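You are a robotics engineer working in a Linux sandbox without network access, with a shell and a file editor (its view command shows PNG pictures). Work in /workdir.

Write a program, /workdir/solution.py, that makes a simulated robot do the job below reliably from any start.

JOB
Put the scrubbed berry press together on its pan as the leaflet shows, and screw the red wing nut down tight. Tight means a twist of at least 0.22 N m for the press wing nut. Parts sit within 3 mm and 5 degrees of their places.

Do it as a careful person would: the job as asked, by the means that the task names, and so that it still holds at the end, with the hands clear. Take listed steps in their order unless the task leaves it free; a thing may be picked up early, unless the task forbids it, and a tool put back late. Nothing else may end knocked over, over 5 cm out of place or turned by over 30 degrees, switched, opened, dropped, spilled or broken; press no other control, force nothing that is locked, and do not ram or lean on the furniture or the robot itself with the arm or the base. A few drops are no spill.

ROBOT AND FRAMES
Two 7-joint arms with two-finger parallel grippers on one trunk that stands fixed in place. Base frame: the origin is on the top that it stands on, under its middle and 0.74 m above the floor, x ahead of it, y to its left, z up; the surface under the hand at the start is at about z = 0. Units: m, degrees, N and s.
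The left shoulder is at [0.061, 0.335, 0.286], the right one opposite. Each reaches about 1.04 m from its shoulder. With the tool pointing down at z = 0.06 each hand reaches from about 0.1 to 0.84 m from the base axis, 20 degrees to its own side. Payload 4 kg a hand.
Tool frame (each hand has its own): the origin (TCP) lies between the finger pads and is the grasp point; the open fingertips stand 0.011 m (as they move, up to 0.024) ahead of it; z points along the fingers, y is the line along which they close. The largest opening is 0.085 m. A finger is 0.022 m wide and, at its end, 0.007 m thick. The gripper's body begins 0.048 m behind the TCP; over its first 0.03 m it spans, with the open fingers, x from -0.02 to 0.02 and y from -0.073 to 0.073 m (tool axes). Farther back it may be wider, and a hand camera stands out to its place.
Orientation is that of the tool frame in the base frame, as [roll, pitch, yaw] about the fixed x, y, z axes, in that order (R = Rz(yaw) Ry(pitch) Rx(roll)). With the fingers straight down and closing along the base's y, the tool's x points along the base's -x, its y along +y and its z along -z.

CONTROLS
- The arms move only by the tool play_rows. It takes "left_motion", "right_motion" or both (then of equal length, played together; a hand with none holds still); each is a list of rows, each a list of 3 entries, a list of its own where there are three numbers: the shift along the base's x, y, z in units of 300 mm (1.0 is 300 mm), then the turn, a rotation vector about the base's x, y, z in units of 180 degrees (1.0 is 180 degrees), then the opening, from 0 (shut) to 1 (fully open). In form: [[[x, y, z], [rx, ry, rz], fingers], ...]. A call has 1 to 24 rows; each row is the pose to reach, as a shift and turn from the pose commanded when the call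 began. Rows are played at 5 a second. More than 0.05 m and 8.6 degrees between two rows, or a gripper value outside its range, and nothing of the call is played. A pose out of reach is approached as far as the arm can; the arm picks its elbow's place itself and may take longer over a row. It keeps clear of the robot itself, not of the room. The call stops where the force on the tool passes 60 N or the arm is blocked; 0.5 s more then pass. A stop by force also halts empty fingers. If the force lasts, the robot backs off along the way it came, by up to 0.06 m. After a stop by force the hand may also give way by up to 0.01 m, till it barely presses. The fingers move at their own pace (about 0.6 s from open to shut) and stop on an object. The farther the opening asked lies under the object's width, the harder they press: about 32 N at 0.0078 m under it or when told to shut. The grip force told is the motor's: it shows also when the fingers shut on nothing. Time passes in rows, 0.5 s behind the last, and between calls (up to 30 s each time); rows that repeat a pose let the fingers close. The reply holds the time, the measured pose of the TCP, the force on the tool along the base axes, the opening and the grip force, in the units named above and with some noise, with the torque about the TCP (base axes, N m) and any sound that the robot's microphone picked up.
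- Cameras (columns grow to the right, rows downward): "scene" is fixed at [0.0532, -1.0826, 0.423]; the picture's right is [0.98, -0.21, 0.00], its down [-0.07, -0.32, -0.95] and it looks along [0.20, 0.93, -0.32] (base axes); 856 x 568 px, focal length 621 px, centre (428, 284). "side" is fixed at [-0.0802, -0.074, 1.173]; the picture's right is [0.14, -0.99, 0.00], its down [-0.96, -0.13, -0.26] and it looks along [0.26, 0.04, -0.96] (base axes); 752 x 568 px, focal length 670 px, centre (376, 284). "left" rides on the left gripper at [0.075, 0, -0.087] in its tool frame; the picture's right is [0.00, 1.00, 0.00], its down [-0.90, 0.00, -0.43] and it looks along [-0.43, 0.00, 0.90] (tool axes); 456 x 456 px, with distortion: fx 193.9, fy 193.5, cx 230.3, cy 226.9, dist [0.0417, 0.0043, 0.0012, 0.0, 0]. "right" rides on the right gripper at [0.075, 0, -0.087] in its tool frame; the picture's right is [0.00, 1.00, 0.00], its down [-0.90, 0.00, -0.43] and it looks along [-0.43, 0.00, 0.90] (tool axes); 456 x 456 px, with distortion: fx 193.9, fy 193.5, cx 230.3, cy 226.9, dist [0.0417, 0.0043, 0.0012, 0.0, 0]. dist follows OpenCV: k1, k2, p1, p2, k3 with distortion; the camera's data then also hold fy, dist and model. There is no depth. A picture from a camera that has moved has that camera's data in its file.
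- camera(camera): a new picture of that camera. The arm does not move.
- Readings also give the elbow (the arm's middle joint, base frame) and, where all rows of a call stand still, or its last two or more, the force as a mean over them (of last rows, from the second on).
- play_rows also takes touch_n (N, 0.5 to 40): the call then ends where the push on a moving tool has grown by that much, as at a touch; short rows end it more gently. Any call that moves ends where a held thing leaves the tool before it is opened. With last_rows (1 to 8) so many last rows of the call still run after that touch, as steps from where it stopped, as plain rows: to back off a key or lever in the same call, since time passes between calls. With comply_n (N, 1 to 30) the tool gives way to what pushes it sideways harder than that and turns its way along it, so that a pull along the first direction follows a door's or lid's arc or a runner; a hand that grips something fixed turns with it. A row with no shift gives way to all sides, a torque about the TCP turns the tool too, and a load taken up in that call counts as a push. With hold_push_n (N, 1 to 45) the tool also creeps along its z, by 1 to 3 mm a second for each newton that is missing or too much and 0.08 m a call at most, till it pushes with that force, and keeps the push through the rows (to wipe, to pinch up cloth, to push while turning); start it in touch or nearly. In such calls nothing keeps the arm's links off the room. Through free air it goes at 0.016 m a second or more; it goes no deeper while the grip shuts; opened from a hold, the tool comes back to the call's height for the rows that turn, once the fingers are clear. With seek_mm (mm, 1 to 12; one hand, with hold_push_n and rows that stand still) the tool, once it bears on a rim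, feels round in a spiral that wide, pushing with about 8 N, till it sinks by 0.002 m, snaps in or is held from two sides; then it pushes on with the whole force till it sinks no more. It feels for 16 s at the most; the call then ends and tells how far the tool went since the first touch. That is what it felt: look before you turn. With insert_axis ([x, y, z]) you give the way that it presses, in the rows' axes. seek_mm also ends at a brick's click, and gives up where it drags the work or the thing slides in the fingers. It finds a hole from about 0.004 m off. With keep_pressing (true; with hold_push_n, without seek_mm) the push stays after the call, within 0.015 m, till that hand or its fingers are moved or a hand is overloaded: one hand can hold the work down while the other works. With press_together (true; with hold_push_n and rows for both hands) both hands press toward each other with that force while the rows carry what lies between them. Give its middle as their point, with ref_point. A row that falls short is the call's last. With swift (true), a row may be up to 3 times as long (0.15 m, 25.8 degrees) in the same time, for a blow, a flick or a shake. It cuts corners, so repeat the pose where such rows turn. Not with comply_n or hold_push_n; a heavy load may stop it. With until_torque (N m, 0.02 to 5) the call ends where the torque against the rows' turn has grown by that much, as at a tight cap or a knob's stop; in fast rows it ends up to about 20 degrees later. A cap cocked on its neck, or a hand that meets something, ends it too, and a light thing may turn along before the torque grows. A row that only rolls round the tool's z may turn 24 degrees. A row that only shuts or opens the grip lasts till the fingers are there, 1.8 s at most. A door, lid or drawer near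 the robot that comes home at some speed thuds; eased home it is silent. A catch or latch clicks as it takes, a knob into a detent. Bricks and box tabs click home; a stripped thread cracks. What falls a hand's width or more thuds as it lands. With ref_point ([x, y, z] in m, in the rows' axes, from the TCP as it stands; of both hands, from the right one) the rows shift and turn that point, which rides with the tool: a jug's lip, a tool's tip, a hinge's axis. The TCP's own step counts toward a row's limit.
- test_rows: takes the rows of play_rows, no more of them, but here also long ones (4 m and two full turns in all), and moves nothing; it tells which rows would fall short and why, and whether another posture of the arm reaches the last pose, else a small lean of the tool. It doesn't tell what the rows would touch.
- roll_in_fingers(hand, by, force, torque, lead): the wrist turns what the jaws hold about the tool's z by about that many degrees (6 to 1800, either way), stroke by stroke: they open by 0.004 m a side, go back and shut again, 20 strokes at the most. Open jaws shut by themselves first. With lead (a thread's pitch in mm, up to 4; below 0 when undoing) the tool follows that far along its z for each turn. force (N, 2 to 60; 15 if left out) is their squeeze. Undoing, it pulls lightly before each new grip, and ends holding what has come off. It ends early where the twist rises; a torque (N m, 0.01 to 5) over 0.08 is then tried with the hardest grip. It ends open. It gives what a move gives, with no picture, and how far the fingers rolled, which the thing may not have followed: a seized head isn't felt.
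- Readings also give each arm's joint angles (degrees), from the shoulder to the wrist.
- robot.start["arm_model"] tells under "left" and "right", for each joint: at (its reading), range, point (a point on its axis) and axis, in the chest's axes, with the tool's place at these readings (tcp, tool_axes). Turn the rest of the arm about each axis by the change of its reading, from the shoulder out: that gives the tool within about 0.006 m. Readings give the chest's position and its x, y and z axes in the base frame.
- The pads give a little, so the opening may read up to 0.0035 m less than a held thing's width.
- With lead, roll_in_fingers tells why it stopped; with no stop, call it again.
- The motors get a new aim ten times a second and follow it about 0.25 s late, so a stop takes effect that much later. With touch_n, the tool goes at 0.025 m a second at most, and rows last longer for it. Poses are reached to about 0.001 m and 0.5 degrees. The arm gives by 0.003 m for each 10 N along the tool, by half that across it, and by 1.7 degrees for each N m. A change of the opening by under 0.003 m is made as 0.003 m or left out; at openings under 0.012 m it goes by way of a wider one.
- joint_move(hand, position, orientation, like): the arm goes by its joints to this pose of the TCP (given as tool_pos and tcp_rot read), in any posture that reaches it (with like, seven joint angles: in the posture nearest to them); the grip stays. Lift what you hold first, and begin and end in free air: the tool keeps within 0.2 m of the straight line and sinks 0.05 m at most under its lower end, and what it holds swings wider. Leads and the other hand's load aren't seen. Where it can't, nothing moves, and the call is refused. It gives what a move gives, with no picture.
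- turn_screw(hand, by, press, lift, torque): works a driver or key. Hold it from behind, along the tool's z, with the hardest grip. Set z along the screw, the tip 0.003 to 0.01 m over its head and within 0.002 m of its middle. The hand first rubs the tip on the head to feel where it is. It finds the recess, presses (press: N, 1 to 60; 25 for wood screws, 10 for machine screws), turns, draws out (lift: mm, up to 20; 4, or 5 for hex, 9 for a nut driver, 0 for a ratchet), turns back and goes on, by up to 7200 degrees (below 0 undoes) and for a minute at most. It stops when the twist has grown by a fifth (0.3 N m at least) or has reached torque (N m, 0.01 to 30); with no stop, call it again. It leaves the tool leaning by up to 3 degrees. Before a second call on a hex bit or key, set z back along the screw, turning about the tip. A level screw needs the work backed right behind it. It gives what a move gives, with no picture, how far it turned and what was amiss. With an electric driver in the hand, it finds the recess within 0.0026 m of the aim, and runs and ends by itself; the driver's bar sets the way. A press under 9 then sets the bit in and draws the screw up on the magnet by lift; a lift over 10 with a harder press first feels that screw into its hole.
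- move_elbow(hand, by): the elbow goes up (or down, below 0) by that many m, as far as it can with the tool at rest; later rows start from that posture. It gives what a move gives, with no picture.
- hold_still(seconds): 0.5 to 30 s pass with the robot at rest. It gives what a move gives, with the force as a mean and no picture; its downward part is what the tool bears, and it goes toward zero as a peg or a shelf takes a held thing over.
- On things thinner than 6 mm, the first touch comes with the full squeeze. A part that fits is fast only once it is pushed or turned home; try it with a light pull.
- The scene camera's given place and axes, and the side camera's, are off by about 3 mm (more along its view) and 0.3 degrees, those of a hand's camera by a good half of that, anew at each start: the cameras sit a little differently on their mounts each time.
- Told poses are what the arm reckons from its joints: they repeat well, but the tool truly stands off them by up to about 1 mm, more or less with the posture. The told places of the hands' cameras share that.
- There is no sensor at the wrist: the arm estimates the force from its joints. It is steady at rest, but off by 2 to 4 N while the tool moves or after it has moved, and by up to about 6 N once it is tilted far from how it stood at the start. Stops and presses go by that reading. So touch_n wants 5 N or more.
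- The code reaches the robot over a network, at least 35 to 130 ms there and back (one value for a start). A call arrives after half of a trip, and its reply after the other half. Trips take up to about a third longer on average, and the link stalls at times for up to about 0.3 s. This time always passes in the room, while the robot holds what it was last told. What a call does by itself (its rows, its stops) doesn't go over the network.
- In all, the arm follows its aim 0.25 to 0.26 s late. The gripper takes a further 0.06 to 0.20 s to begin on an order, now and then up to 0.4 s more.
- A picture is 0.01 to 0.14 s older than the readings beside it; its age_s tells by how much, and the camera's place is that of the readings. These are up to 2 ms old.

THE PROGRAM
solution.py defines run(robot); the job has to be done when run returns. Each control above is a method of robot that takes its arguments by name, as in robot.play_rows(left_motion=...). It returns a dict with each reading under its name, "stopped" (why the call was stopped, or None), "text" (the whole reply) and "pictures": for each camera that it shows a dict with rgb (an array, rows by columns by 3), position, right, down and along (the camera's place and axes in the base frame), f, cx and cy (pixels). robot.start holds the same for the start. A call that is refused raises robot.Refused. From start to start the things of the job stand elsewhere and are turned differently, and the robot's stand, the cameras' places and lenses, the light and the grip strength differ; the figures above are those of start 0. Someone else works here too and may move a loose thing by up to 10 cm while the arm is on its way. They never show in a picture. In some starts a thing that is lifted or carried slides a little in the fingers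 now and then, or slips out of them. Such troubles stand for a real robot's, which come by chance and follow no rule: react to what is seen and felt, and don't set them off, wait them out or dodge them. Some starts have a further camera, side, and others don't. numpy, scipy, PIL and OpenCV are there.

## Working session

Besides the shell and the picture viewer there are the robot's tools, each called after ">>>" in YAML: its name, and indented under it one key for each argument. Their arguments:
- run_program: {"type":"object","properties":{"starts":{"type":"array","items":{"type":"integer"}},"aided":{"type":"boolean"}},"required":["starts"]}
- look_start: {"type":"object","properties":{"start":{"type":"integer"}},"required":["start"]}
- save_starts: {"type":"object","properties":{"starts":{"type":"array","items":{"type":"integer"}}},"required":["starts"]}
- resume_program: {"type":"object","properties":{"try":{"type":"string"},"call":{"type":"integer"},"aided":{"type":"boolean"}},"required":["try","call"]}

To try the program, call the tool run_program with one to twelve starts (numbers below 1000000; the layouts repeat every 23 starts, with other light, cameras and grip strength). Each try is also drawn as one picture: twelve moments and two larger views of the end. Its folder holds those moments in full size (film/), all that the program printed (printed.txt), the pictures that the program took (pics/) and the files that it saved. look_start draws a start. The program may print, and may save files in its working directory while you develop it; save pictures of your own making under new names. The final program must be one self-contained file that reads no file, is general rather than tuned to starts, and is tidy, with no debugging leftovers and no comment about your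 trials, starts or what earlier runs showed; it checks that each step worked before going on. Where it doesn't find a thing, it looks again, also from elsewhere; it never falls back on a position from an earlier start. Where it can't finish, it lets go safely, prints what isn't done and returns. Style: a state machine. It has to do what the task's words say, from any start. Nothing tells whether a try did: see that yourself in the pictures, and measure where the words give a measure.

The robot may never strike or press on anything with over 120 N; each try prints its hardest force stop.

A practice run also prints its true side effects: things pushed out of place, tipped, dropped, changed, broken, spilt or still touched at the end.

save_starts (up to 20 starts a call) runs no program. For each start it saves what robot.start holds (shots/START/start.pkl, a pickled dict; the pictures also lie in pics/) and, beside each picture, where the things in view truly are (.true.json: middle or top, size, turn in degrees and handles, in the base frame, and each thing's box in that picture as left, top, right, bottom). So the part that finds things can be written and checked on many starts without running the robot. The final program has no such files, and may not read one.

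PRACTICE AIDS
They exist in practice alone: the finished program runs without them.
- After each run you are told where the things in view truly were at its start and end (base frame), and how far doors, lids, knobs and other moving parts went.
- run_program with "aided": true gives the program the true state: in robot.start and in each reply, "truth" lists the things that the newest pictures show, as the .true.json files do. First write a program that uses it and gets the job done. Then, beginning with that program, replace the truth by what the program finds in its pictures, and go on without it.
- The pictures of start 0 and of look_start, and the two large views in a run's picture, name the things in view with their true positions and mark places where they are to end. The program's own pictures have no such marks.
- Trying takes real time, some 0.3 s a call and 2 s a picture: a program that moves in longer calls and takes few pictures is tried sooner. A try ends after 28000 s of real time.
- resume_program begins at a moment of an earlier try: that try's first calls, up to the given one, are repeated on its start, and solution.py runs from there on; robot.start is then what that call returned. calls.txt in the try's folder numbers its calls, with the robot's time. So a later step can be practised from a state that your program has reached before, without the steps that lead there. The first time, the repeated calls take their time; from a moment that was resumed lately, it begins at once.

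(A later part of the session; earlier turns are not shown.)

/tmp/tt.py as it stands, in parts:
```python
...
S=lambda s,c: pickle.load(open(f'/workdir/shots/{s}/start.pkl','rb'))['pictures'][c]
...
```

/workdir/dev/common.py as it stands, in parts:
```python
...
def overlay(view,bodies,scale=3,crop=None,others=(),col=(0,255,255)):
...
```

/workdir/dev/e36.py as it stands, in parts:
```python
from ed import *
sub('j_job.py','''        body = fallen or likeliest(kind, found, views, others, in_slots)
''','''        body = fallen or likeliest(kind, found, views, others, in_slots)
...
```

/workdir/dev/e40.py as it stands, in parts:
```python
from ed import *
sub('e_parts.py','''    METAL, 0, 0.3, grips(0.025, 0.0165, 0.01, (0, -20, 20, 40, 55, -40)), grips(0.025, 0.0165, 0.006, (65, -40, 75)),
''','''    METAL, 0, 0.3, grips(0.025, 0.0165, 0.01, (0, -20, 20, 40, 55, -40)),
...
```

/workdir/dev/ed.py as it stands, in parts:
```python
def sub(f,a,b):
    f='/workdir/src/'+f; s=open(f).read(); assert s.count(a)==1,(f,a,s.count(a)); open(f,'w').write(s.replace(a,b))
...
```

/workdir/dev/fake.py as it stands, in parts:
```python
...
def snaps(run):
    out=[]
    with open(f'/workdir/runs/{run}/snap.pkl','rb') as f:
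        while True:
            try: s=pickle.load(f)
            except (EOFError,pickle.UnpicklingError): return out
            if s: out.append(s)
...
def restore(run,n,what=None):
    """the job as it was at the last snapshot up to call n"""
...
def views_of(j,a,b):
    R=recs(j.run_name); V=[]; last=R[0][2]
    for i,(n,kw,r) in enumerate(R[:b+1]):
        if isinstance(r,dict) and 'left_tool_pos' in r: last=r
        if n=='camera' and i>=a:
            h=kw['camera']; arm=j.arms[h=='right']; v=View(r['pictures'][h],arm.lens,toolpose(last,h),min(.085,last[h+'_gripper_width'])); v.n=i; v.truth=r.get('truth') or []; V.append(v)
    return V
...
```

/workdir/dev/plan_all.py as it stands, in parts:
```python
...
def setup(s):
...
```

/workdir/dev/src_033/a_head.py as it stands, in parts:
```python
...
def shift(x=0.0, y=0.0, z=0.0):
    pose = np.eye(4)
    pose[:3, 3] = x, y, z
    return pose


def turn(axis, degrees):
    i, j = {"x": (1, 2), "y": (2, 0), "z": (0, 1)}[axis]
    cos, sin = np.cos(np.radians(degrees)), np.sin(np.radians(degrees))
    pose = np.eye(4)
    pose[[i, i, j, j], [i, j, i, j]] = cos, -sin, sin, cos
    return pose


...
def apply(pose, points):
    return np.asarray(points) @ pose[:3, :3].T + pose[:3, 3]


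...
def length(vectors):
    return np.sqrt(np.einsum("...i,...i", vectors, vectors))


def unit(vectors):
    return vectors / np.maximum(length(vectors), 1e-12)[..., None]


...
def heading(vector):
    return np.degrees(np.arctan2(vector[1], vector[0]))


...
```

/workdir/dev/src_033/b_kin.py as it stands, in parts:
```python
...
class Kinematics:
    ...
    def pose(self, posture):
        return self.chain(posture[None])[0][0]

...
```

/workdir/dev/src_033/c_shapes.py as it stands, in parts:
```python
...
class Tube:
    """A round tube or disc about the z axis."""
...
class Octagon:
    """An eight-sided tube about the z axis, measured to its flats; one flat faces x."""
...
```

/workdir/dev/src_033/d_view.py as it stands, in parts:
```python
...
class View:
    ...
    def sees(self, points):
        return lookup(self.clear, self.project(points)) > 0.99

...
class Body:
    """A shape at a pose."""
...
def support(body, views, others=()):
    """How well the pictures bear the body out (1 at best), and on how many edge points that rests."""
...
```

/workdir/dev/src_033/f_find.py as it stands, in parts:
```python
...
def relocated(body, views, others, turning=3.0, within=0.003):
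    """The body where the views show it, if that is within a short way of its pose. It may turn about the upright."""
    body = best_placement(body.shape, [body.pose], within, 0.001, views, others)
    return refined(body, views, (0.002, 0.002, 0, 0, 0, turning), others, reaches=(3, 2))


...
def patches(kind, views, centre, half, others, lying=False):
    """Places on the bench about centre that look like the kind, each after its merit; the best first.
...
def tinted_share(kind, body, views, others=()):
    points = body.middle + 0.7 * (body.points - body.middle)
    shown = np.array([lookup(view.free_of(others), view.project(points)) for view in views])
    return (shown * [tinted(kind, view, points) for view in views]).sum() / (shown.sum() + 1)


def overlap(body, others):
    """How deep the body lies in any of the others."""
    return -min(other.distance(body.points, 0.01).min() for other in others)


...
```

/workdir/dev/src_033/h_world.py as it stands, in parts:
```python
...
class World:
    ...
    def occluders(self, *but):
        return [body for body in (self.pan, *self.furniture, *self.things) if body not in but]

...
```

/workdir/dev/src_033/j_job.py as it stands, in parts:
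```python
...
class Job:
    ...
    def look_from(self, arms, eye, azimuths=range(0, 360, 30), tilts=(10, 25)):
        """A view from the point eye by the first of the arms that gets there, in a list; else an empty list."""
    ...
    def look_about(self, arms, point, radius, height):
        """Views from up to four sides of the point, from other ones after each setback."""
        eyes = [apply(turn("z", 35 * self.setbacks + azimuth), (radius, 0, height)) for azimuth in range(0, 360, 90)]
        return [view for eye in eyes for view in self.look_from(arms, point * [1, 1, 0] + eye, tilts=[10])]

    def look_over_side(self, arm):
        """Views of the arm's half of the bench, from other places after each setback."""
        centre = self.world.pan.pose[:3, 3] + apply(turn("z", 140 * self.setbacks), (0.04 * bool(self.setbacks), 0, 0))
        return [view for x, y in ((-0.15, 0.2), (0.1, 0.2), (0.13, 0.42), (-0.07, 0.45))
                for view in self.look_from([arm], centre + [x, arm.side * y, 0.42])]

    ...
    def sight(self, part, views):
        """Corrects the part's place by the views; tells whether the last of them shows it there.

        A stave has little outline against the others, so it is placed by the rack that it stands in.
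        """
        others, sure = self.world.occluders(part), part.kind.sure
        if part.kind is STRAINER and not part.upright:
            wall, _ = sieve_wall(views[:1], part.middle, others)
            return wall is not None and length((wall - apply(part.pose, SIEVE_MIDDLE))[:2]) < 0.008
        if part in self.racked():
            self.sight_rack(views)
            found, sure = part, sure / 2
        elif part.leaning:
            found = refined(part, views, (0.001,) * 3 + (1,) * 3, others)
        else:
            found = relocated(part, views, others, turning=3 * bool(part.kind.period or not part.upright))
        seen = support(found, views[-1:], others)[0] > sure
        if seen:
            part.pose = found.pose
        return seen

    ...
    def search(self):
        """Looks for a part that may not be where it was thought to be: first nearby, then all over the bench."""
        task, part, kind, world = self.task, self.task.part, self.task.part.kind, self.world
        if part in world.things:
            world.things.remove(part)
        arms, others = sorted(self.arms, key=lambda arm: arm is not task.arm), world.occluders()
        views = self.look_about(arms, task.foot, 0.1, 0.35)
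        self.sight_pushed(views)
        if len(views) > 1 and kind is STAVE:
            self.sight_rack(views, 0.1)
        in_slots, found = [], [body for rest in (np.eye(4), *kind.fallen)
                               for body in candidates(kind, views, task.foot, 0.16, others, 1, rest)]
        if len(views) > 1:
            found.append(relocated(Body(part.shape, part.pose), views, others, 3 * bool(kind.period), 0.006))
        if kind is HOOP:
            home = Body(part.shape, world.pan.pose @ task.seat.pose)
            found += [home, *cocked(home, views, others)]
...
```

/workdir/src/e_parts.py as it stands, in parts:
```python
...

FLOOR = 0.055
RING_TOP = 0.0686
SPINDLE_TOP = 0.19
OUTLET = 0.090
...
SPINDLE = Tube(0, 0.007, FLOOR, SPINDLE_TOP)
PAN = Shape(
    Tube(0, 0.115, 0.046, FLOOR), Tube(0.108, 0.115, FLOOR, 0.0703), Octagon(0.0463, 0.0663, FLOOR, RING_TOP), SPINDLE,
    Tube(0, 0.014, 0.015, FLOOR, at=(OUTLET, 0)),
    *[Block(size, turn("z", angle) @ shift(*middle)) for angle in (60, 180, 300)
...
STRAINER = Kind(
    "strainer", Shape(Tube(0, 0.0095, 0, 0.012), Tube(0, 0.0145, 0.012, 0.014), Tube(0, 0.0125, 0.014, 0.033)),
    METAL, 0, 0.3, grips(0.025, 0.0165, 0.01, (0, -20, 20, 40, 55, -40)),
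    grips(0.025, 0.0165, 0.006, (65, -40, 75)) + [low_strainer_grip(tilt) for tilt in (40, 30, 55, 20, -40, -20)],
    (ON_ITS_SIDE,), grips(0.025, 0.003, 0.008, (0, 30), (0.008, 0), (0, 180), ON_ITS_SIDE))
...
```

```bash
cd /workdir; cat dev/t96.py; sed -n 20,60p dev/fake.py; cat src/d_view.py | sed -n 1,260p
```

```text
"""replays Job.search on logged views: RUN[@N]... ; prints each hypothesis (support, tint) and the result"""
from fake import *
import common
G=common.__dict__; ims=[]; _lk=G['likeliest']
ONLY=os.environ.get('K'); ALL=os.environ.get('ALL')
for arg in sys.argv[1:]:
  for d in sorted(glob.glob('/workdir/runs/'+arg.split('@')[0])):
    run=d.split('/')[-1]
    if not os.path.exists(d+'/log.pkl') or not os.path.exists(d+'/snap.pkl'): continue
    S=snaps(run); seen=[]
    for i,(a,b) in enumerate(zip(S,S[1:]+[dict(n=9999)])):
        if a['what']!='search' or not a['task']: continue
        name=a['parts'][a['task']['part']][0]
        if (ONLY and ONLY not in name) or (not ONLY and name in('stave','strainer')): continue
        if '@' in arg and not a['n']<int(arg.split('@')[1])<=b['n']: continue
        key=(name,tuple(np.round(a['task']['foot'][:2],2)))
        if '@' not in arg and (key in seen or (not ALL and sum(s[0]==name for s in seen)>2)): continue
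        seen.append(key)
        j=restore(run,a['n'],'search'); V=views_of(j,a['n']+1,b['n'])[:4]; p=j.task.part; k=p.kind
        if len(V)<2: continue
        j.look_about=lambda *x: V; j.other_place=lambda *x: j.task.foot; j.fallen_strainer=lambda *x: None
        j.active=j.active or j.task.arm
        K=[q.middle for q in j.parts if q.kind is k and q is not p]+[np.full(3,9.)]
        T=list({tuple(x['centre']):x for v in V for x in v.truth if KIND.get(x['name']) is k}.values()); tr=max(T,key=lambda x:length(np.array(x['centre'])-K).min()) if T else None
        log=[]
        def lk(kind,bodies,views,others,fav=()):
            bodies=list(bodies); log.extend((x,others) for x in bodies); return _lk(kind,bodies,views,others,fav)
        G['likeliest']=lk; t=time.time()
        try: j.search(); res=p
        except Setback: res=None
        G['likeliest']=_lk; dt=time.time()-t
        O=j.world.occluders(p)
        f=lambda b:'%.2f/%d c%.2f t%d e%s'%(*support(b,V,O),tinted_share(k,b,V,()),angle_between(b.pose[:3,2],UP),round(1e3*length(b.middle-tr['centre'])) if tr else '?')
        rest=sorted((x for x,_ in log if not res or length(x.middle-res.middle)>.006 or abs(x.pose[2,2]-res.pose[2,2])>.5),key=lambda x:-support(x,V,O)[0])
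        print(run[1:3],run[9:],a['n'],k.name[:5],tr and (round(tr['centre'][2]*1e3),tr['tilt'],float(round(length((tr["centre"]-j.task.foot)[:2]),2))),'=>',res and f(res),'| next',rest and f(rest[0]),'%ds'%dt,flush=True)
        if '@' in arg: ims+=[overlay(v,[res or Body(k.shape,shift(*(tr['centre'] if tr else j.task.foot)))],3,150,O) for v in V]+[np.zeros((450,450,3),np.uint8)]*(4-len(V))
if ims: cv2.imwrite('/workdir/v/o.png',cv2.resize(np.vstack([np.hstack(ims[i:i+4]) for i in range(0,len(ims),4)]),None,fx=.7,fy=.7,interpolation=cv2.INTER_AREA)[...,::-1])
def recs(run):
    if run not in _R: _R.clear(); _R[run]=records('/workdir/runs/'+run)
    return _R[run]
def restore(run,n,what=None):
    """the job as it was at the last snapshot up to call n"""
    s=[s for s in snaps(run) if s['n']<=n and what in(None,s['what'])][-1]; f=Fake(recs(run)[0][2]); j=Job(f)
    for a,q,(m,c),o in zip(j.arms,s['q'],s['lens'],s['opening']): f.setq(a.hand,q); a.lens.mount,a.lens.cast=m,c; f.v[a.hand+'_gripper_width']=o
    j.readings.values.update(f.v)
    j.world=w=World(j.arms,Body(PAN,s['pan'])); j.pans={a:Body(PAN,p) for a,p in zip(j.arms,s['pans'])}
    if s['leaf'] is not None: w.furniture[-1]=Body(LEAFLET,s['leaf'])
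    j.rack=Body(RACK,s['rack']); j.parts=[Part(KINDS[k].shape,p,KINDS[k],None if i is None else SEATS[i]) for k,p,i,_ in s['parts']]
    w.things=[j.rack]+[p for p,x in zip(j.parts,s['parts']) if x[3]]; j.active=None if s['active'] is None else j.arms[s['active']]; j.setbacks=s['setbacks']; t=s['task']
    if t:
        p=j.parts[t['part']]; seat=next((x for x in SEATS if np.allclose(x.pose,t['seat']) and x.kind is p.kind),None) or Seat(p.kind,t['seat'],0)
        j.task=Task(p,seat,j.arms[t['arm']],Grip(*t['grip'],.02),Way(t['end'],t['course'],t['hold'] is None,0,t['top']),t['foot'],t['hold'])
    j.snap=s; j.run_name=run
    return j
def views_of(j,a,b):
    R=recs(j.run_name); V=[]; last=R[0][2]
    for i,(n,kw,r) in enumerate(R[:b+1]):
        if isinstance(r,dict) and 'left_tool_pos' in r: last=r
        if n=='camera' and i>=a:
            h=kw['camera']; arm=j.arms[h=='right']; v=View(r['pictures'][h],arm.lens,toolpose(last,h),min(.085,last[h+'_gripper_width'])); v.n=i; v.truth=r.get('truth') or []; V.append(v)
    return V
def staves_only():
    Job.open_seats=property(lambda s:[seat for seat in SEATS[6:14] if not any(p.seat is seat for p in s.parts)])


# ---------------------------------------------------------------- pictures and edge fitting

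RAY_STEPS = np.concatenate([np.geomspace(0.001, 0.01, 6, endpoint=False), np.arange(0.01, 0.21, 0.004)])


def lookup(image, pixels):
    """The image's values at pixels of any array shape; zero outside."""
    flat = np.ascontiguousarray(np.clip(pixels, -9, 9000), np.float32).reshape(-1, 2)
    grid = np.pad(flat, ((0, -len(flat) % 512 or 512), (0, 0))).reshape(-1, 512, 2)
    values = cv2.remap(image, grid, None, cv2.INTER_LINEAR).reshape((-1,) + image.shape[2:])
    return values[:len(flat)].reshape(pixels.shape[:-1] + image.shape[2:])


def blurred(image, sigma):
    return cv2.GaussianBlur(image, (0, 0), sigma)


def hand_outlines(opening):
    """The corners of convex pieces that cover the gripper, in the tool frame."""
    y, tip = opening / 2, fingertip(opening)
    sections = [[(0.011, y, y + 0.008, tip), (0.011, y, y + 0.014, tip - 0.038)],
                [(0.014, y + 0.001, y + 0.016, tip - 0.036), (0.02, y + 0.001, y + 0.035, tip - 0.046)],
                [(0.02, y + 0.001, y + 0.035, tip - 0.044), (0.02, 0.006, 0.08, -0.075)],
                [(0.009, 0, 0.022, -0.048), (0.016, 0, 0.035, -0.068)]]
    return [np.array([(x, side * y, z) for half, near, far, z in piece for x in (-half, half) for y in (near, far)])
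            for piece in sections for side in (-1, 1)]


def camera_pose(picture):
    pose = np.eye(4)
    axes = np.column_stack([picture["right"], picture["down"], picture["along"]])
    pose[:3, :3], pose[:3, 3] = Rotation.from_matrix(axes).as_matrix(), picture["position"]
    return pose


@dataclass
class Lens:
    """A hand camera: its place on the tool and its colour cast."""
    mount: np.ndarray
    cast: np.ndarray = field(default_factory=lambda: np.zeros(2))


class View:
    """A picture of a hand camera."""

    def __init__(self, picture, lens, tool, opening):
        self.lens, self.tool = lens, tool
        self.focal = np.array([picture["f"], picture.get("fy", picture["f"])])
        self.centre = np.array([picture["cx"], picture["cy"]]) - 0.25
        self.distortion = np.array(picture.get("dist", np.zeros(5)), float)
        self.image = blurred(picture["rgb"].astype(np.float32), 0.6)
        self.clear = self.uncovered(apply(self.tool, corners) for corners in hand_outlines(opening))
        self.lines = self._line_directions()

    def uncovered(self, hulls):
        """1 at the pixels that none of the convex hulls covers, else 0."""
        mask = np.zeros(self.image.shape[:2], np.uint8)
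        mask[3:-3, 3:-3] = 1
        for corners in hulls:
            corners = corners[(corners - self.eye) @ self.camera[:3, 2] > 0.005]
            if len(corners):
                cv2.fillConvexPoly(mask, cv2.convexHull(self.project(corners).round().astype(np.int32)), 0)
        return cv2.erode(mask, np.ones((5, 5))).astype(np.float32)

    def free_of(self, bodies):
        """1 at the pixels that show neither the hand nor any of the bodies, else 0."""
        return self.clear * self.uncovered(apply(body.pose, hull) for body in bodies for hull in body.shape.hulls)

    def _line_directions(self):
        """For each pixel the doubled angle of its gradient, as a vector that nears length 1 on a distinct edge."""
        level = blurred(self.image.mean(axis=2), 3)[..., None] + 25
        dx, dy = (cv2.Sobel(self.image, cv2.CV_32F, *order) / (8 * level) for order in ((1, 0), (0, 1)))
        doubled = blurred(np.dstack([(dx * dx - dy * dy).mean(axis=2), (2 * dx * dy).mean(axis=2)]), 0.7)
        return doubled / (length(doubled)[..., None] + 0.02 ** 2)

    @cached_property
    def busy(self):
        """For each pixel how much edge there is about it (0 to 1)."""
        return blurred(length(self.lines), 1.5)

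    @cached_property
    def glints(self):
        """Near 1 about small bright spots, else 0."""
        grey = self.image.mean(axis=2)
        ground = cv2.morphologyEx(grey, cv2.MORPH_OPEN, cv2.getStructuringElement(cv2.MORPH_ELLIPSE, (21, 21)))
        ground = np.maximum(ground, cv2.medianBlur(grey.astype(np.uint8), 41))
        return cv2.dilate(np.clip((grey / (ground + 1) - 1.05) / 0.25, 0, 1), np.ones((7, 7)))

    @cached_property
    def holes(self):
        """Near 1 on small dark dots, else 0."""
        grey = np.log(self.image.mean(axis=2) + 8)
        xx, yy, xy = (cv2.Sobel(grey, cv2.CV_32F, *order) / 4 for order in ((2, 0), (0, 2), (1, 1)))
        least_curvature = (xx + yy) / 2 - np.hypot((xx - yy) / 2, xy)
        return np.clip((least_curvature - 0.012) / 0.02, 0, 1)

    @property
    def camera(self):
        return self.tool @ self.lens.mount

    @property
    def eye(self):
        return self.camera[:3, 3]

    def project(self, points):
        camera = self.camera
        local = (points - camera[:3, 3]) @ camera[:3, :3]
        x, y = np.moveaxis(np.clip(local[..., :2] / np.maximum(local[..., 2:], 1e-4), -4, 4), -1, 0)
        k1, k2, p1, p2, k3 = self.distortion
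        r2 = x * x + y * y
        radial = 1 + r2 * (k1 + r2 * (k2 + r2 * k3))
        bent = np.stack([x * radial + 2 * p1 * x * y + p2 * (r2 + 2 * x * x),
                         y * radial + 2 * p2 * x * y + p1 * (r2 + 2 * y * y)], axis=-1)
        return bent * self.focal + self.centre

    def hues(self, points):
        """How much redder than green and how much greener than blue the points look; the table has (0, 0)."""
        return -np.diff(np.log(lookup(self.image, self.project(points)) + 8), axis=-1) - self.lens.cast

    def sees(self, points):
        return lookup(self.clear, self.project(points)) > 0.99

    def outline(self, points, directions):
        """Where edge points fall in the picture, and the edges' normals there."""
        pixels = self.project(points)
        along = unit(self.project(points + 1e-4 * directions) - pixels)
        return pixels, along[..., ::-1] * [1, -1]

    def agreement(self, pixels, normals):
        """Near 1 where the picture has an edge with that normal, about 0 on blank or cluttered ground."""
        x, y = normals[..., 0], normals[..., 1]
        found = lookup(self.lines, pixels)
        return found[..., 0] * (x * x - y * y) + found[..., 1] * 2 * x * y

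    def nearest_edges(self, pixels, normals, reach):
        """How far along each normal the picture's edge lies, in pixels, and how distinct it is (0 to 1)."""
        offsets = np.arange(-reach - 1, reach + 1.01, 0.5)
        probes = pixels[:, None] + offsets[:, None] * normals[:, None]
        along = (normals[:, ::-1] * [1, -1])[:, None]
        profile = sum(lookup(self.image, probes + step * along) for step in (-1, 0, 1)) / 3
        slope = length(profile[:, 2:] - profile[:, :-2]) / (np.sqrt(3) * (profile.mean(axis=(1, 2))[:, None] + 25))
        before, here, after, offsets = slope[:, :-2], slope[:, 1:-1], slope[:, 2:], offsets[2:-2]
        merit = ((here >= before) & (here > after)) * here / (here + 0.06) * np.exp(-(offsets / reach) ** 2)
        best = np.arange(len(pixels)), merit.argmax(axis=1)
        before, here, after = before[best], here[best], after[best]
        fine = np.clip(0.25 * (before - after) / np.minimum(before + after - 2 * here, -1e-9), -0.25, 0.25)
        return offsets[best[1]] + fine, (merit[best] > 0) * here ** 2 / (here ** 2 + 0.025 ** 2)


@dataclass(eq=False)
class Body:
    """A shape at a pose."""
    shape: Shape
    pose: np.ndarray

    @property
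    def middle(self):
        return apply(self.pose, self.shape.middle)

    @property
    def points(self):
        return apply(self.pose, self.shape.points)

    @property
    def upright(self):
        return angle_between(self.pose[:3, 2], UP) < 4

    def distance(self, points, within=np.inf):
        """The signed distance to the body; where that is surely over within, only a lower bound."""
        distances = length(points - self.middle) - self.shape.radius
        near = distances < within
        if near.any():
            distances[near] = self.shape.distance(apply(inverse(self.pose), points[near]))
        return distances

    def visible_edges(self, view, others=(), masked=True):
        """The edge points that the view can tell apart, with their directions, in the body's own frame."""
        eye = view.eye
        curves = self.shape.edges(apply(inverse(self.pose), eye))
        edges, owner = np.vstack(curves), np.repeat(np.arange(len(curves)), [len(curve) for curve in curves])
        points = apply(self.pose, edges[:, :3])
        keep = np.flatnonzero(view.sees(points) | (not masked))
        for body in (self, *others):
            to_eye = eye - points[keep]
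            rays = points[keep, None] + RAY_STEPS[:, None] * unit(to_eye)[:, None]
            depth = -0.0002 if body is self else np.minimum(RAY_STEPS / 4 - 0.001, 0.0015)
            blocked = (body.distance(rays, 0.002) < depth) & (RAY_STEPS < length(to_eye)[:, None])
            keep = keep[~blocked.any(axis=1)]
        edges, owner, points = edges[keep], owner[keep], points[keep]
        pixels, normals = view.outline(points, edges[:, 3:] @ self.pose[:3, :3].T)
        a, b = cKDTree(pixels).query_pairs(4.0, output_type="ndarray").T
        merging = ((owner[a] != owner[b]) & (np.abs((normals[a] * normals[b]).sum(1)) > 0.9)
                   & (np.abs(((pixels[a] - pixels[b]) * normals[a]).sum(1)) < 2.0))
        ranges = length(points - eye)
        return np.delete(edges, np.where(ranges[a] > ranges[b], a, b)[merging], axis=0)


def fit_edges(sightings, place, spread, reaches):
    """The parameters, near zero by about their spread, that lay a body's edges onto the pictures' edges.

    sightings holds pairs of a view and the edges to be found in it. place(parameters, view) gives the body's
    pose for that view, and reaches tells for each round how many pixels away an edge is looked for.
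    """
    spread = np.array(spread, float)
    sightings = [(view, edges) for view, edges in sightings if len(edges)]
    values = np.zeros(len(spread))
    for reach in reaches if sightings else ():
        slopes, offsets, weights = [], [], []
        for view, edges in sightings:
            pose = place(values * spread, view)
            pixels, normals = view.outline(apply(pose, edges[:, :3]), edges[:, 3:] @ pose[:3, :3].T)
            offset, weight = view.nearest_edges(pixels, normals, reach)
            moved = [view.project(apply(place((values + step) * spread, view), edges[:, :3]))
                     for step in 0.01 * np.eye(len(spread))]
            slopes.append(((np.array(moved) - pixels) * normals).sum(axis=2).T / 0.01)
            offsets.append(offset)
            weights.append(weight * (lookup(view.clear, pixels) > 0.99))
        slopes, offsets, weights = np.vstack(slopes), np.concatenate(offsets), np.concatenate(weights)
        step = np.zeros(len(spread))
        for scale in (reach, reach / 2, reach / 3, reach / 3):
            weighted = slopes.T * (weights / (1 + ((offsets - slopes @ step) / scale) ** 2) ** 2)
            step = np.linalg.solve(weighted @ slopes + np.eye(len(spread)), weighted @ offsets - values)
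        values += step
    return values * spread


def support(body, views, others=()):
    """How well the pictures bear the body out (1 at best), and on how many edge points that rests."""
    scores = [np.zeros(0)]
    for view in views:
        edges = body.visible_edges(view, others)
        scores.append(view.agreement(*view.outline(apply(body.pose, edges[:, :3]), edges[:, 3:] @ body.pose[:3, :3].T)))
    scores = np.concatenate(scores)
    return scores.sum() / (len(scores) + 5), len(scores)


def refined(body, views, spread, others=(), reaches=(4, 3, 2), axes=np.eye(3)):
    """The body moved onto its edges in the pictures; spread says how far it may shift and turn on each of the axes."""
    spread = np.array(spread, float)
    free = np.flatnonzero(spread)
    for rounds in (reaches, (2, 1.5, 1.5)):
        start = body.pose @ shift(*body.shape.middle)

        def place(values, _view=None):
            change = np.zeros(6)
            change[free] = values
            return nudged(start, (change.reshape(2, 3) @ axes.T).ravel()) @ shift(*-body.shape.middle)

        sightings = [(view, body.visible_edges(view, others)) for view in views]
        body = Body(body.shape, place(fit_edges(sightings, place, spread[free], rounds)))
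    return body
```

```bash
cd /workdir/dev; cat > t103.py <<'EOF'
from fake import *
ims=[]
for s in (1,4,7,12,20):
    run=f'035_start{s}'; S=snaps(run)
    i=next(i for i,x in enumerate(S) if x['what']=='search'); a,b=S[i],S[i+1]
    j=restore(run,a['n'],'search'); V=views_of(j,a['n']+1,b['n']); p=j.task.part
    if p in j.world.things: j.world.things.remove(p)
    O=j.world.occluders()
    line=[l for l in open(f'/workdir/runs/{run}/printed.txt') if 'placed' in l][0]; xy=np.array(eval(line[line.index('['):]))/1e3
    tb=Body(p.shape,shift(*xy[:2])); tb=relocated(tb,V[:4],O,0)
    print(s,len(V),'moved',round(length(xy[:2]-j.task.foot[:2]),3),'sup',np.round(support(tb,V[:4],O),2),'overlap',round(overlap(tb,O),4),'tint',round(tinted_share(STRAINER,tb,V[:4],O),2),
      [(round(m,2),round(length((c-xy)[:2])*1e3)) for m,c in itertools.islice(patches(STRAINER,V[:4],j.task.foot,.16,O),4)])
    for v in V[:4]:
        d=v.eye-tb.middle; out=unit((tb.middle-j.world.pan.pose[:3,3])[:2])
        print('   elev',round(np.degrees(np.arctan2(d[2],d[:2]@out))),np.round(support(tb,[v],O),2),end='')
    print()
    ims+=[overlay(v,[tb],3,100,O) for v in V[:4]]+[np.zeros((300,300,3),np.uint8)]*(4-len(V[:4]))
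cv2.imwrite('/workdir/v/o.png',np.vstack([np.hstack(ims[i:i+4]) for i in range(0,len(ims),4)])[...,::-1])
EOF
python3 t103.py
```

```text
1 12 moved 0.106 sup [ 0.43 90.  ] overlap -0.013 tint 1.0 [(np.float64(0.5), 7), (np.float64(0.29), 156), (np.float64(0.23), 130), (np.float64(0.08), 88)]
   elev 98 [0.35 3.  ]   elev 77 [ 0.52 20.  ]   elev 85 [ 0.04 16.  ]   elev 58 [ 0.42 51.  ]
4 14 moved 0.256 sup [  0.61 107.  ] overlap -0.013 tint 1.0 [(np.float64(0.03), 350)]
   elev 70 [ 0.67 26.  ]   elev 87 [ 0.29 18.  ]   elev 72 [ 0.52 25.  ]   elev 57 [ 0.59 38.  ]
7 13 moved 0.088 sup [ 0.65 52.  ] overlap -0.013 tint 0.95 [(np.float64(0.34), 72), (np.float64(0.24), 15), (np.float64(0.16), 44), (np.float64(0.09), 227)]
   elev 90 [ 0.51 11.  ]   elev 101 [0. 0.]   elev 80 [ 0.51 19.  ]   elev 69 [ 0.61 22.  ]
12 16 moved 0.14 sup [ 0.47 60.  ] overlap -0.013 tint 1.0 [(np.float64(0.34), 255), (np.float64(0.32), 14), (np.float64(0.16), 236), (np.float64(0.15), 253)]
   elev 96 [0.24 6.  ]   elev 99 [0.32 9.  ]   elev 75 [ 0.38 24.  ]   elev 72 [ 0.48 21.  ]
20 13 moved 0.287 sup [ 0.55 40.  ] overlap -0.013 tint 1.0 [(np.float64(0.08), 313)]
   elev 60 [ 0.56 33.  ]   elev 70 [0.29 7.  ]   elev 54 [0. 0.]   elev 47 [0. 0.]
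```

View /workdir/v/o.png

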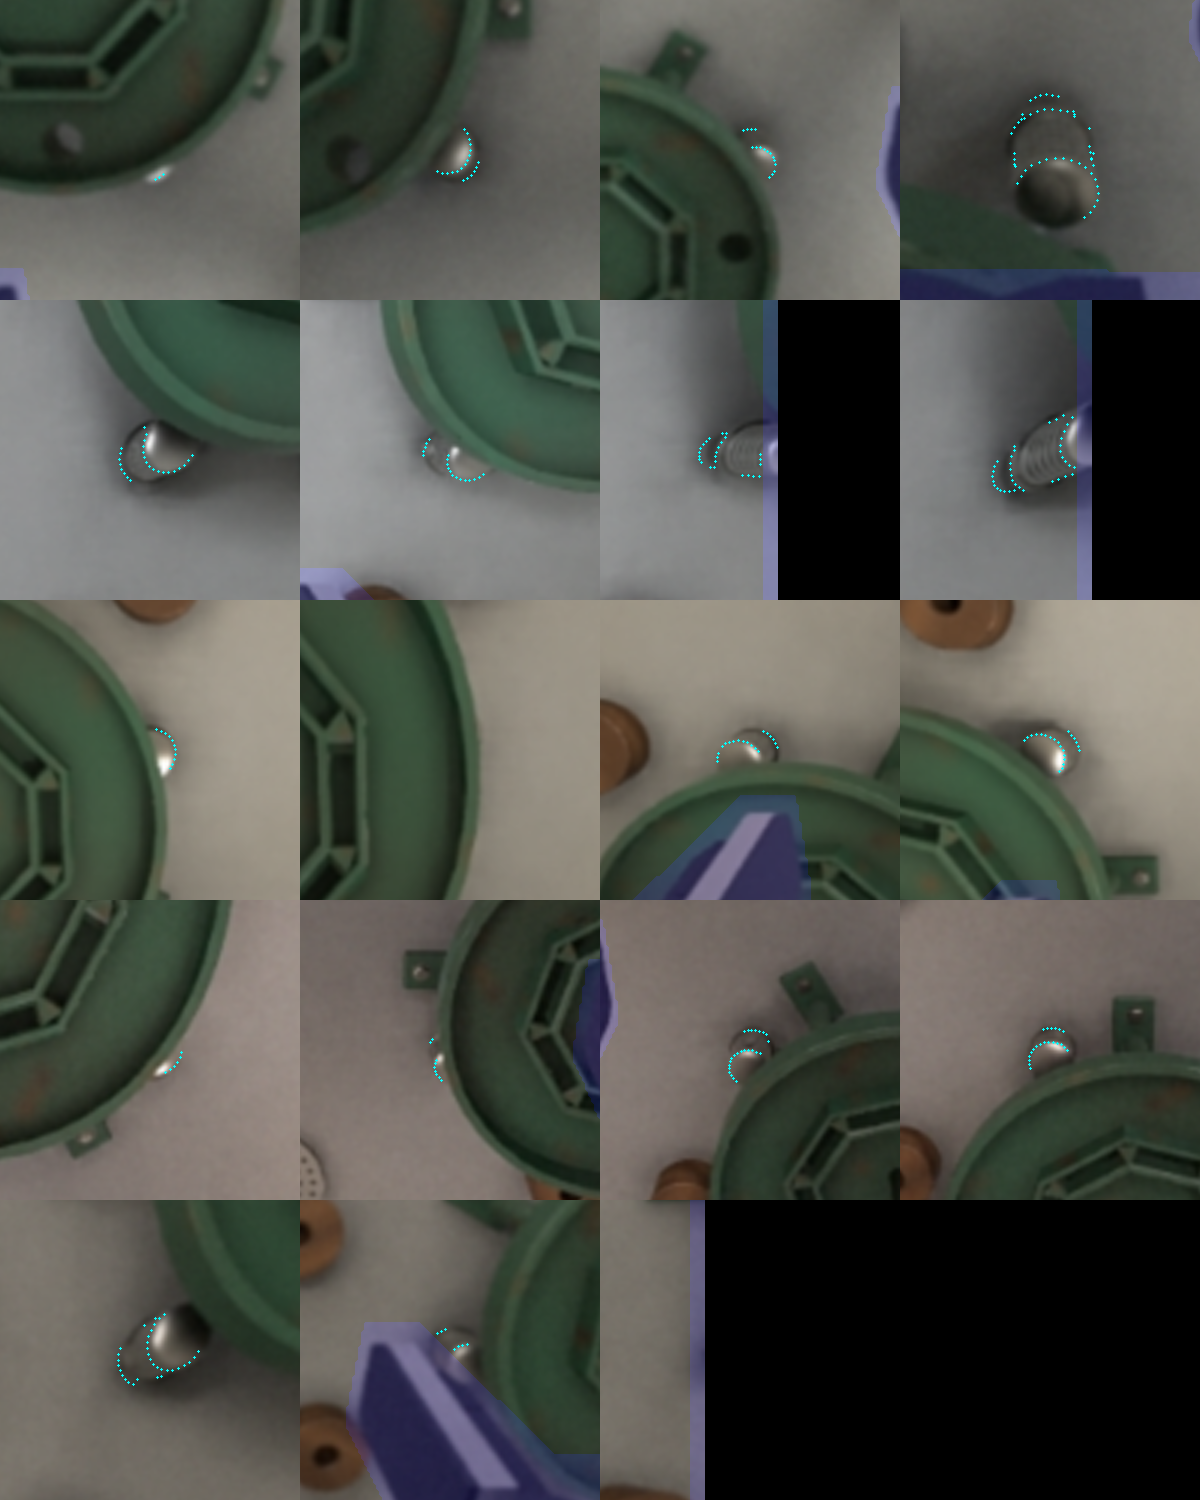

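```bash
cd /workdir/dev; cat > t104.py <<'EOF'
from fake import *
ims=[]
for s,n in ((1,403),(1,405),(7,294),(12,426),(86,84),(86,86),(68,80),(68,82)):
    run=f'035_start{s}'
    j=restore(run,n,'approach'); V=views_of(j,n,n); p=j.task.part; O=j.world.occluders(p)
    tr=[t for t in V[0].truth if 'strainer' in t['name']][0]
    tb=Body(p.shape,shift(*tr['centre'][:2]))
    print(s,n,np.round(support(tb,V,O),2),np.round(support(p,V,O),2),np.round(V[0].eye-tb.middle,3))
    ims+=[overlay(V[0],[tb],3,130,O)]
cv2.imwrite('/workdir/v/o.png',np.vstack([np.hstack(ims[i:i+4]) for i in range(0,len(ims),4)])[...,::-1])
EOF
python3 t104.py; grep -E 'CHOOSE|DROP|Setback| search |Not done|put together|sight |release' ../runs/035_start7/printed.txt | tail -14 | cut -c1-150; grep -A12 '@398 CHOOSE' ../runs/035_start1/printed.txt | cut -c1-170; grep -n "def aimed" -A8 ../src/a_head.py
```

```text
1 403 [ 0.36 22.  ] [ 0.4 23. ] [-0.092  0.     0.232]
1 405 [ 0.48 44.  ] [ 0.48 45.  ] [-0.086  0.     0.17 ]
7 294 [ 0.25 28.  ] [ 0.16 28.  ] [ 0.036 -0.132  0.224]
12 426 [ 0.3 29. ] [ 0.27 30.  ] [ 0.036 -0.13   0.223]
86 84 [ 0.44 24.  ] [ 0.54 25.  ] [-0.068  0.002  0.225]
86 86 [ 0.53 47.  ] [ 0.62 48.  ] [-0.058  0.001  0.162]
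68 80 [ 0.62 26.  ] [ 0.62 26.  ] [ 0.046 -0.079  0.232]
68 82 [ 0.62 50.  ] [ 0.62 50.  ] [ 0.041 -0.071  0.169]
@413 search strainer [349.1, -181.7, 16.5] tilt 0 err [1.1, -0.7, -1.5] tilt 0
@413 CHOOSE strainer ASIDE right grip 9 course 0.002 tilt 0 to tilt 0 cost 1.1 [349.1, -181.7] cpu 81
@416 sight strainer True [0.55, 26.0] [-0.2, -0.0] err [0.9, -0.7, -1.5] tilt 0
@418 sight strainer True [0.37, 46.0] [-0.6, 0.7] err [0.2, 0.0, -1.5] tilt 0
@420 sight strainer True [0.64, 22.0] [0.1, -0.1] err [0.4, -0.0, -1.5] tilt 0
@431 release strainer off [0.1, -0.4, 0.1]
@435 sight strainer True [0.66, 37.0] [-0.1, 0.0] err [-0.1, -0.0, -1.5] tilt 0
@436 CHOOSE strainer 0 right grip 0 course 0.0 tilt 0 to tilt 0 cost 0.6 [419.9, -515.0] cpu 83
@439 sight strainer True [0.46, 45.0] [0.6, -1.4] err [0.5, -1.4, -1.5] tilt 0
@441 sight strainer True [0.37, 63.0] [-0.5, 0.7] err [0.0, -0.7, -1.5] tilt 0
@443 sight strainer True [0.57, 76.0] [-0.0, 0.0] err [-0.0, -0.7, -1.5] tilt 0
@458 release strainer off [0.4, 0.1, -0.7]
@462 sight strainer True [0.72, 41.0] [-0.1, -0.7] err [0.8, -0.6, -1.4] tilt 0
The press is put together. Its wing nut is down and took 0.00 N m.
@398 CHOOSE strainer ASIDE left grip 9 course 0.002 tilt 0 to tilt 0 cost 2.4 [211.1, -166.6] cpu 76
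   #399 821.8s(951) joint l 0 {'like': [90, 36, -11, 94, 40, 65, -93]} [0.1614, -0.1358, 0.1595] [-161.4, -24.8, -32.9] F [0.5, -1.8, -0.8] T [0.06, 0.15, 0.06] w 0.0852 
   #400 823.7s(953) joint l 0 {'like': [84, 41, -36, 84, 54, 88, -113]} [0.1127, -0.1576, 0.2199] [-163.9, -33.5, -24.2] F [1.7, 0.0, 0.1] T [0.08, 0.46, -0.16] w 0.0852 
   #401 825.6s(955) joint l 0 {'like': [79, 45, -62, 74, 67, 111, -134]} [0.0946, -0.1665, 0.3106] [179.8, -40.1, 0.1] F [1.9, -2.2, 0.6] T [0.27, 0.49, 0.03] w 0.0852 0.
   #402 827.3s(957) play_ l 6  [0.1181, -0.1662, 0.1346] [179.9, -40.2, 0.0] F [0.7, -1.7, 0.0] T [0.11, 0.33, 0.08] w 0.0852 0.1 q [81, 53, -45, 90, 68, 89, -147]   
   #403 camera {'camera': 'left'} 
@403 sight strainer True [0.54, 28.0] [-5.6, 0.1] err [-6.4, -0.5, -1.5] tilt 0
   #404 831.0s(961) play_ l 15 {'touch_n': 7.0} [0.1231, -0.166, 0.0718] [179.9, -40.1, 0.0] F [1.4, -1.1, 1.6] T [0.19, 0.52, 0.05] w 0.0408 0.0 q [81, 59, -42, 91, 72, 
   #405 camera {'camera': 'left'} 
@405 sight strainer True [0.41, 54.0] [-0.3, -0.1] err [-6.7, -0.6, -1.5] tilt 0
   #406 836.3s(966) play_ l 23 {'touch_n': 7.0} [0.189, -0.1667, 0.0278] [179.8, -40.1, 0.1] F [1.5, -1.1, 0.3] T [0.07, 0.33, -0.02] w 0.0408 0.1 q [75, 62, -38, 94, 78,
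   #407 camera {'camera': 'left'} 
@407 sight strainer True [0.47, 28.0] [3.1, 1.0] err [-3.6, 0.4, -1.5] tilt 0
91:def aimed(azimuth, tilt=0.0):
92-    """A tool that points down, then swung by tilt toward azimuth, its camera on that side."""
93-    return turn("z", azimuth) @ turn("y", -tilt) @ turn("x", 180)
```

View /workdir/v/o.png

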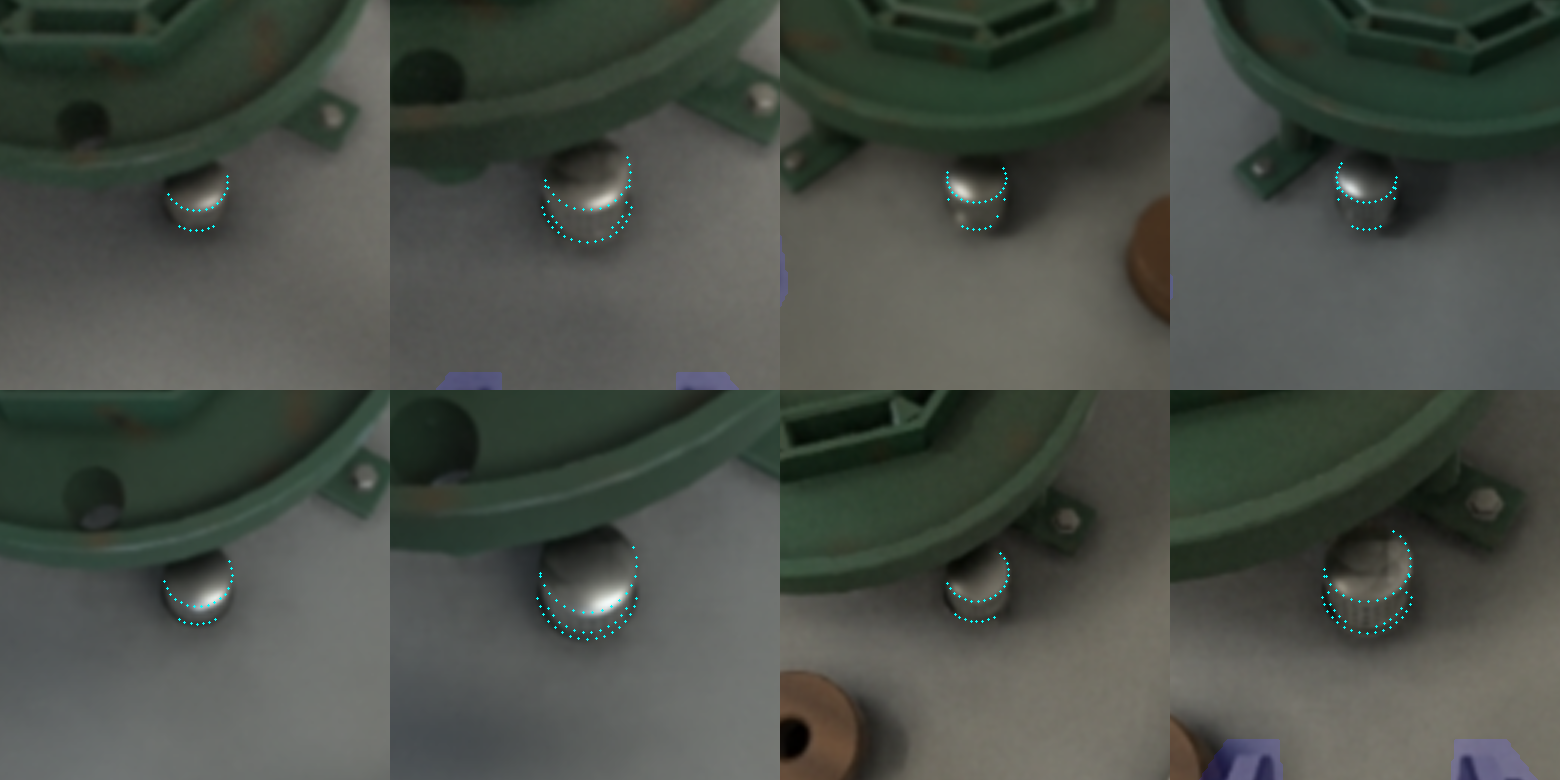

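```bash
cd /workdir/dev; cat > e41.py <<'EOF'
from ed import *
sub('j_job.py','''    def look_over_side(self, arm):''','''    def look_under_pan(self, arms, point, within):
        """Slanting views from outside the pan, if the point is on the bench and within that far of the pan's rim."""
        centre = self.world.pan.pose[:3, 3]
        near = point[2] < 0.04 and length((point - centre)[:2]) < PAN_RADIUS + within
        azimuths = heading(point - centre) + np.array([0, -25, 25]) if near else ()
        return [view for azimuth in azimuths for view in self.look_from(
            arms, centre + apply(turn("z", azimuth), (0.24, 0, 0.24)), azimuth + np.arange(-60, 61, 20), (0, -15, -30))]

    def look_over_side(self, arm):''')
sub('j_job.py','''        views = self.look_about(arms, task.foot, 0.1, 0.35)
''','''        views = self.look_about(arms, task.foot, 0.1, 0.35)
        views += self.look_under_pan(arms, task.foot, 0.1 if task.searched else 0.015)
''')
sub('j_job.py','''        A stave has little outline against the others, so it is placed by the rack that it stands in.
        """
        others, sure = self.world.occluders(part), part.kind.sure
''','''        A stave has little outline against the others, so it is placed by the rack that it stands in.
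        A part on the bench that has given trouble may stand in a shadow, so fainter edges will do for it.
        """
        others, sure = self.world.occluders(part), part.kind.sure - 0.1 * (self.setbacks > 1 and part.pose[2, 3] < 0.003)
''')
sub('e_parts.py','''FLOOR = 0.055
''','''PAN_RADIUS = 0.115
FLOOR = 0.055
''')
sub('e_parts.py','''    Tube(0, 0.115, 0.046, FLOOR), Tube(0.108, 0.115, FLOOR, 0.0703), Octagon(0.0463, 0.0663, FLOOR, RING_TOP), SPINDLE,
    Tube(0, 0.014, 0.015, FLOOR, at=(OUTLET, 0)),''','''    Tube(0, PAN_RADIUS, 0.046, FLOOR), Tube(0.108, PAN_RADIUS, FLOOR, 0.0703), Octagon(0.0463, 0.0663, FLOOR, RING_TOP),
    SPINDLE, Tube(0, 0.014, 0.015, FLOOR, at=(OUTLET, 0)),''')
EOF
python3 e41.py; awk 'length>120{print FILENAME": "FNR}' ../src/*.py
cat > t105.py <<'EOF'
from plan_all import *
for s in map(int,sys.argv[1:]):
    j=setup(s); c=j.world.pan.pose[:3,3]; out=''
    for az in range(0,360,45):
        with contextlib.redirect_stdout(io.StringIO()):
            try:
                p=c+apply(turn('z',az),(.11,0,.02)); V=j.look_under_pan(j.arms,p,.02)
                out+=f' {az}:{len(V)}/{sum(v.sees(p) for v in V)}'
            except Setback as e: out+=f' {az}:{e}'
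    print(s,out,flush=True)
EOF
python3 t105.py 1 4 7 12 17 22
```

```text
../src/j_job.py: 291
1  0:3/3 45:3/3 90:3/3 135:3/3 180:3/3 225:2/2 270:3/3 315:3/3
4  0:3/3 45:3/2 90:3/3 135:1/1 180:2/2 225:3/3 270:3/3 315:3/3
7  0:3/3 45:3/3 90:3/3 135:3/3 180:3/3 225:3/3 270:3/3 315:3/3
12  0:3/3 45:3/2 90:3/3 135:3/3 180:3/3 225:3/3 270:3/3 315:3/3
17  0:3/3 45:3/2 90:3/3 135:1/1 180:2/2 225:3/3 270:3/3 315:3/3
22  0:3/3 45:3/2 90:3/3 135:3/3 180:3/3 225:3/3 270:3/3 315:3/3
```

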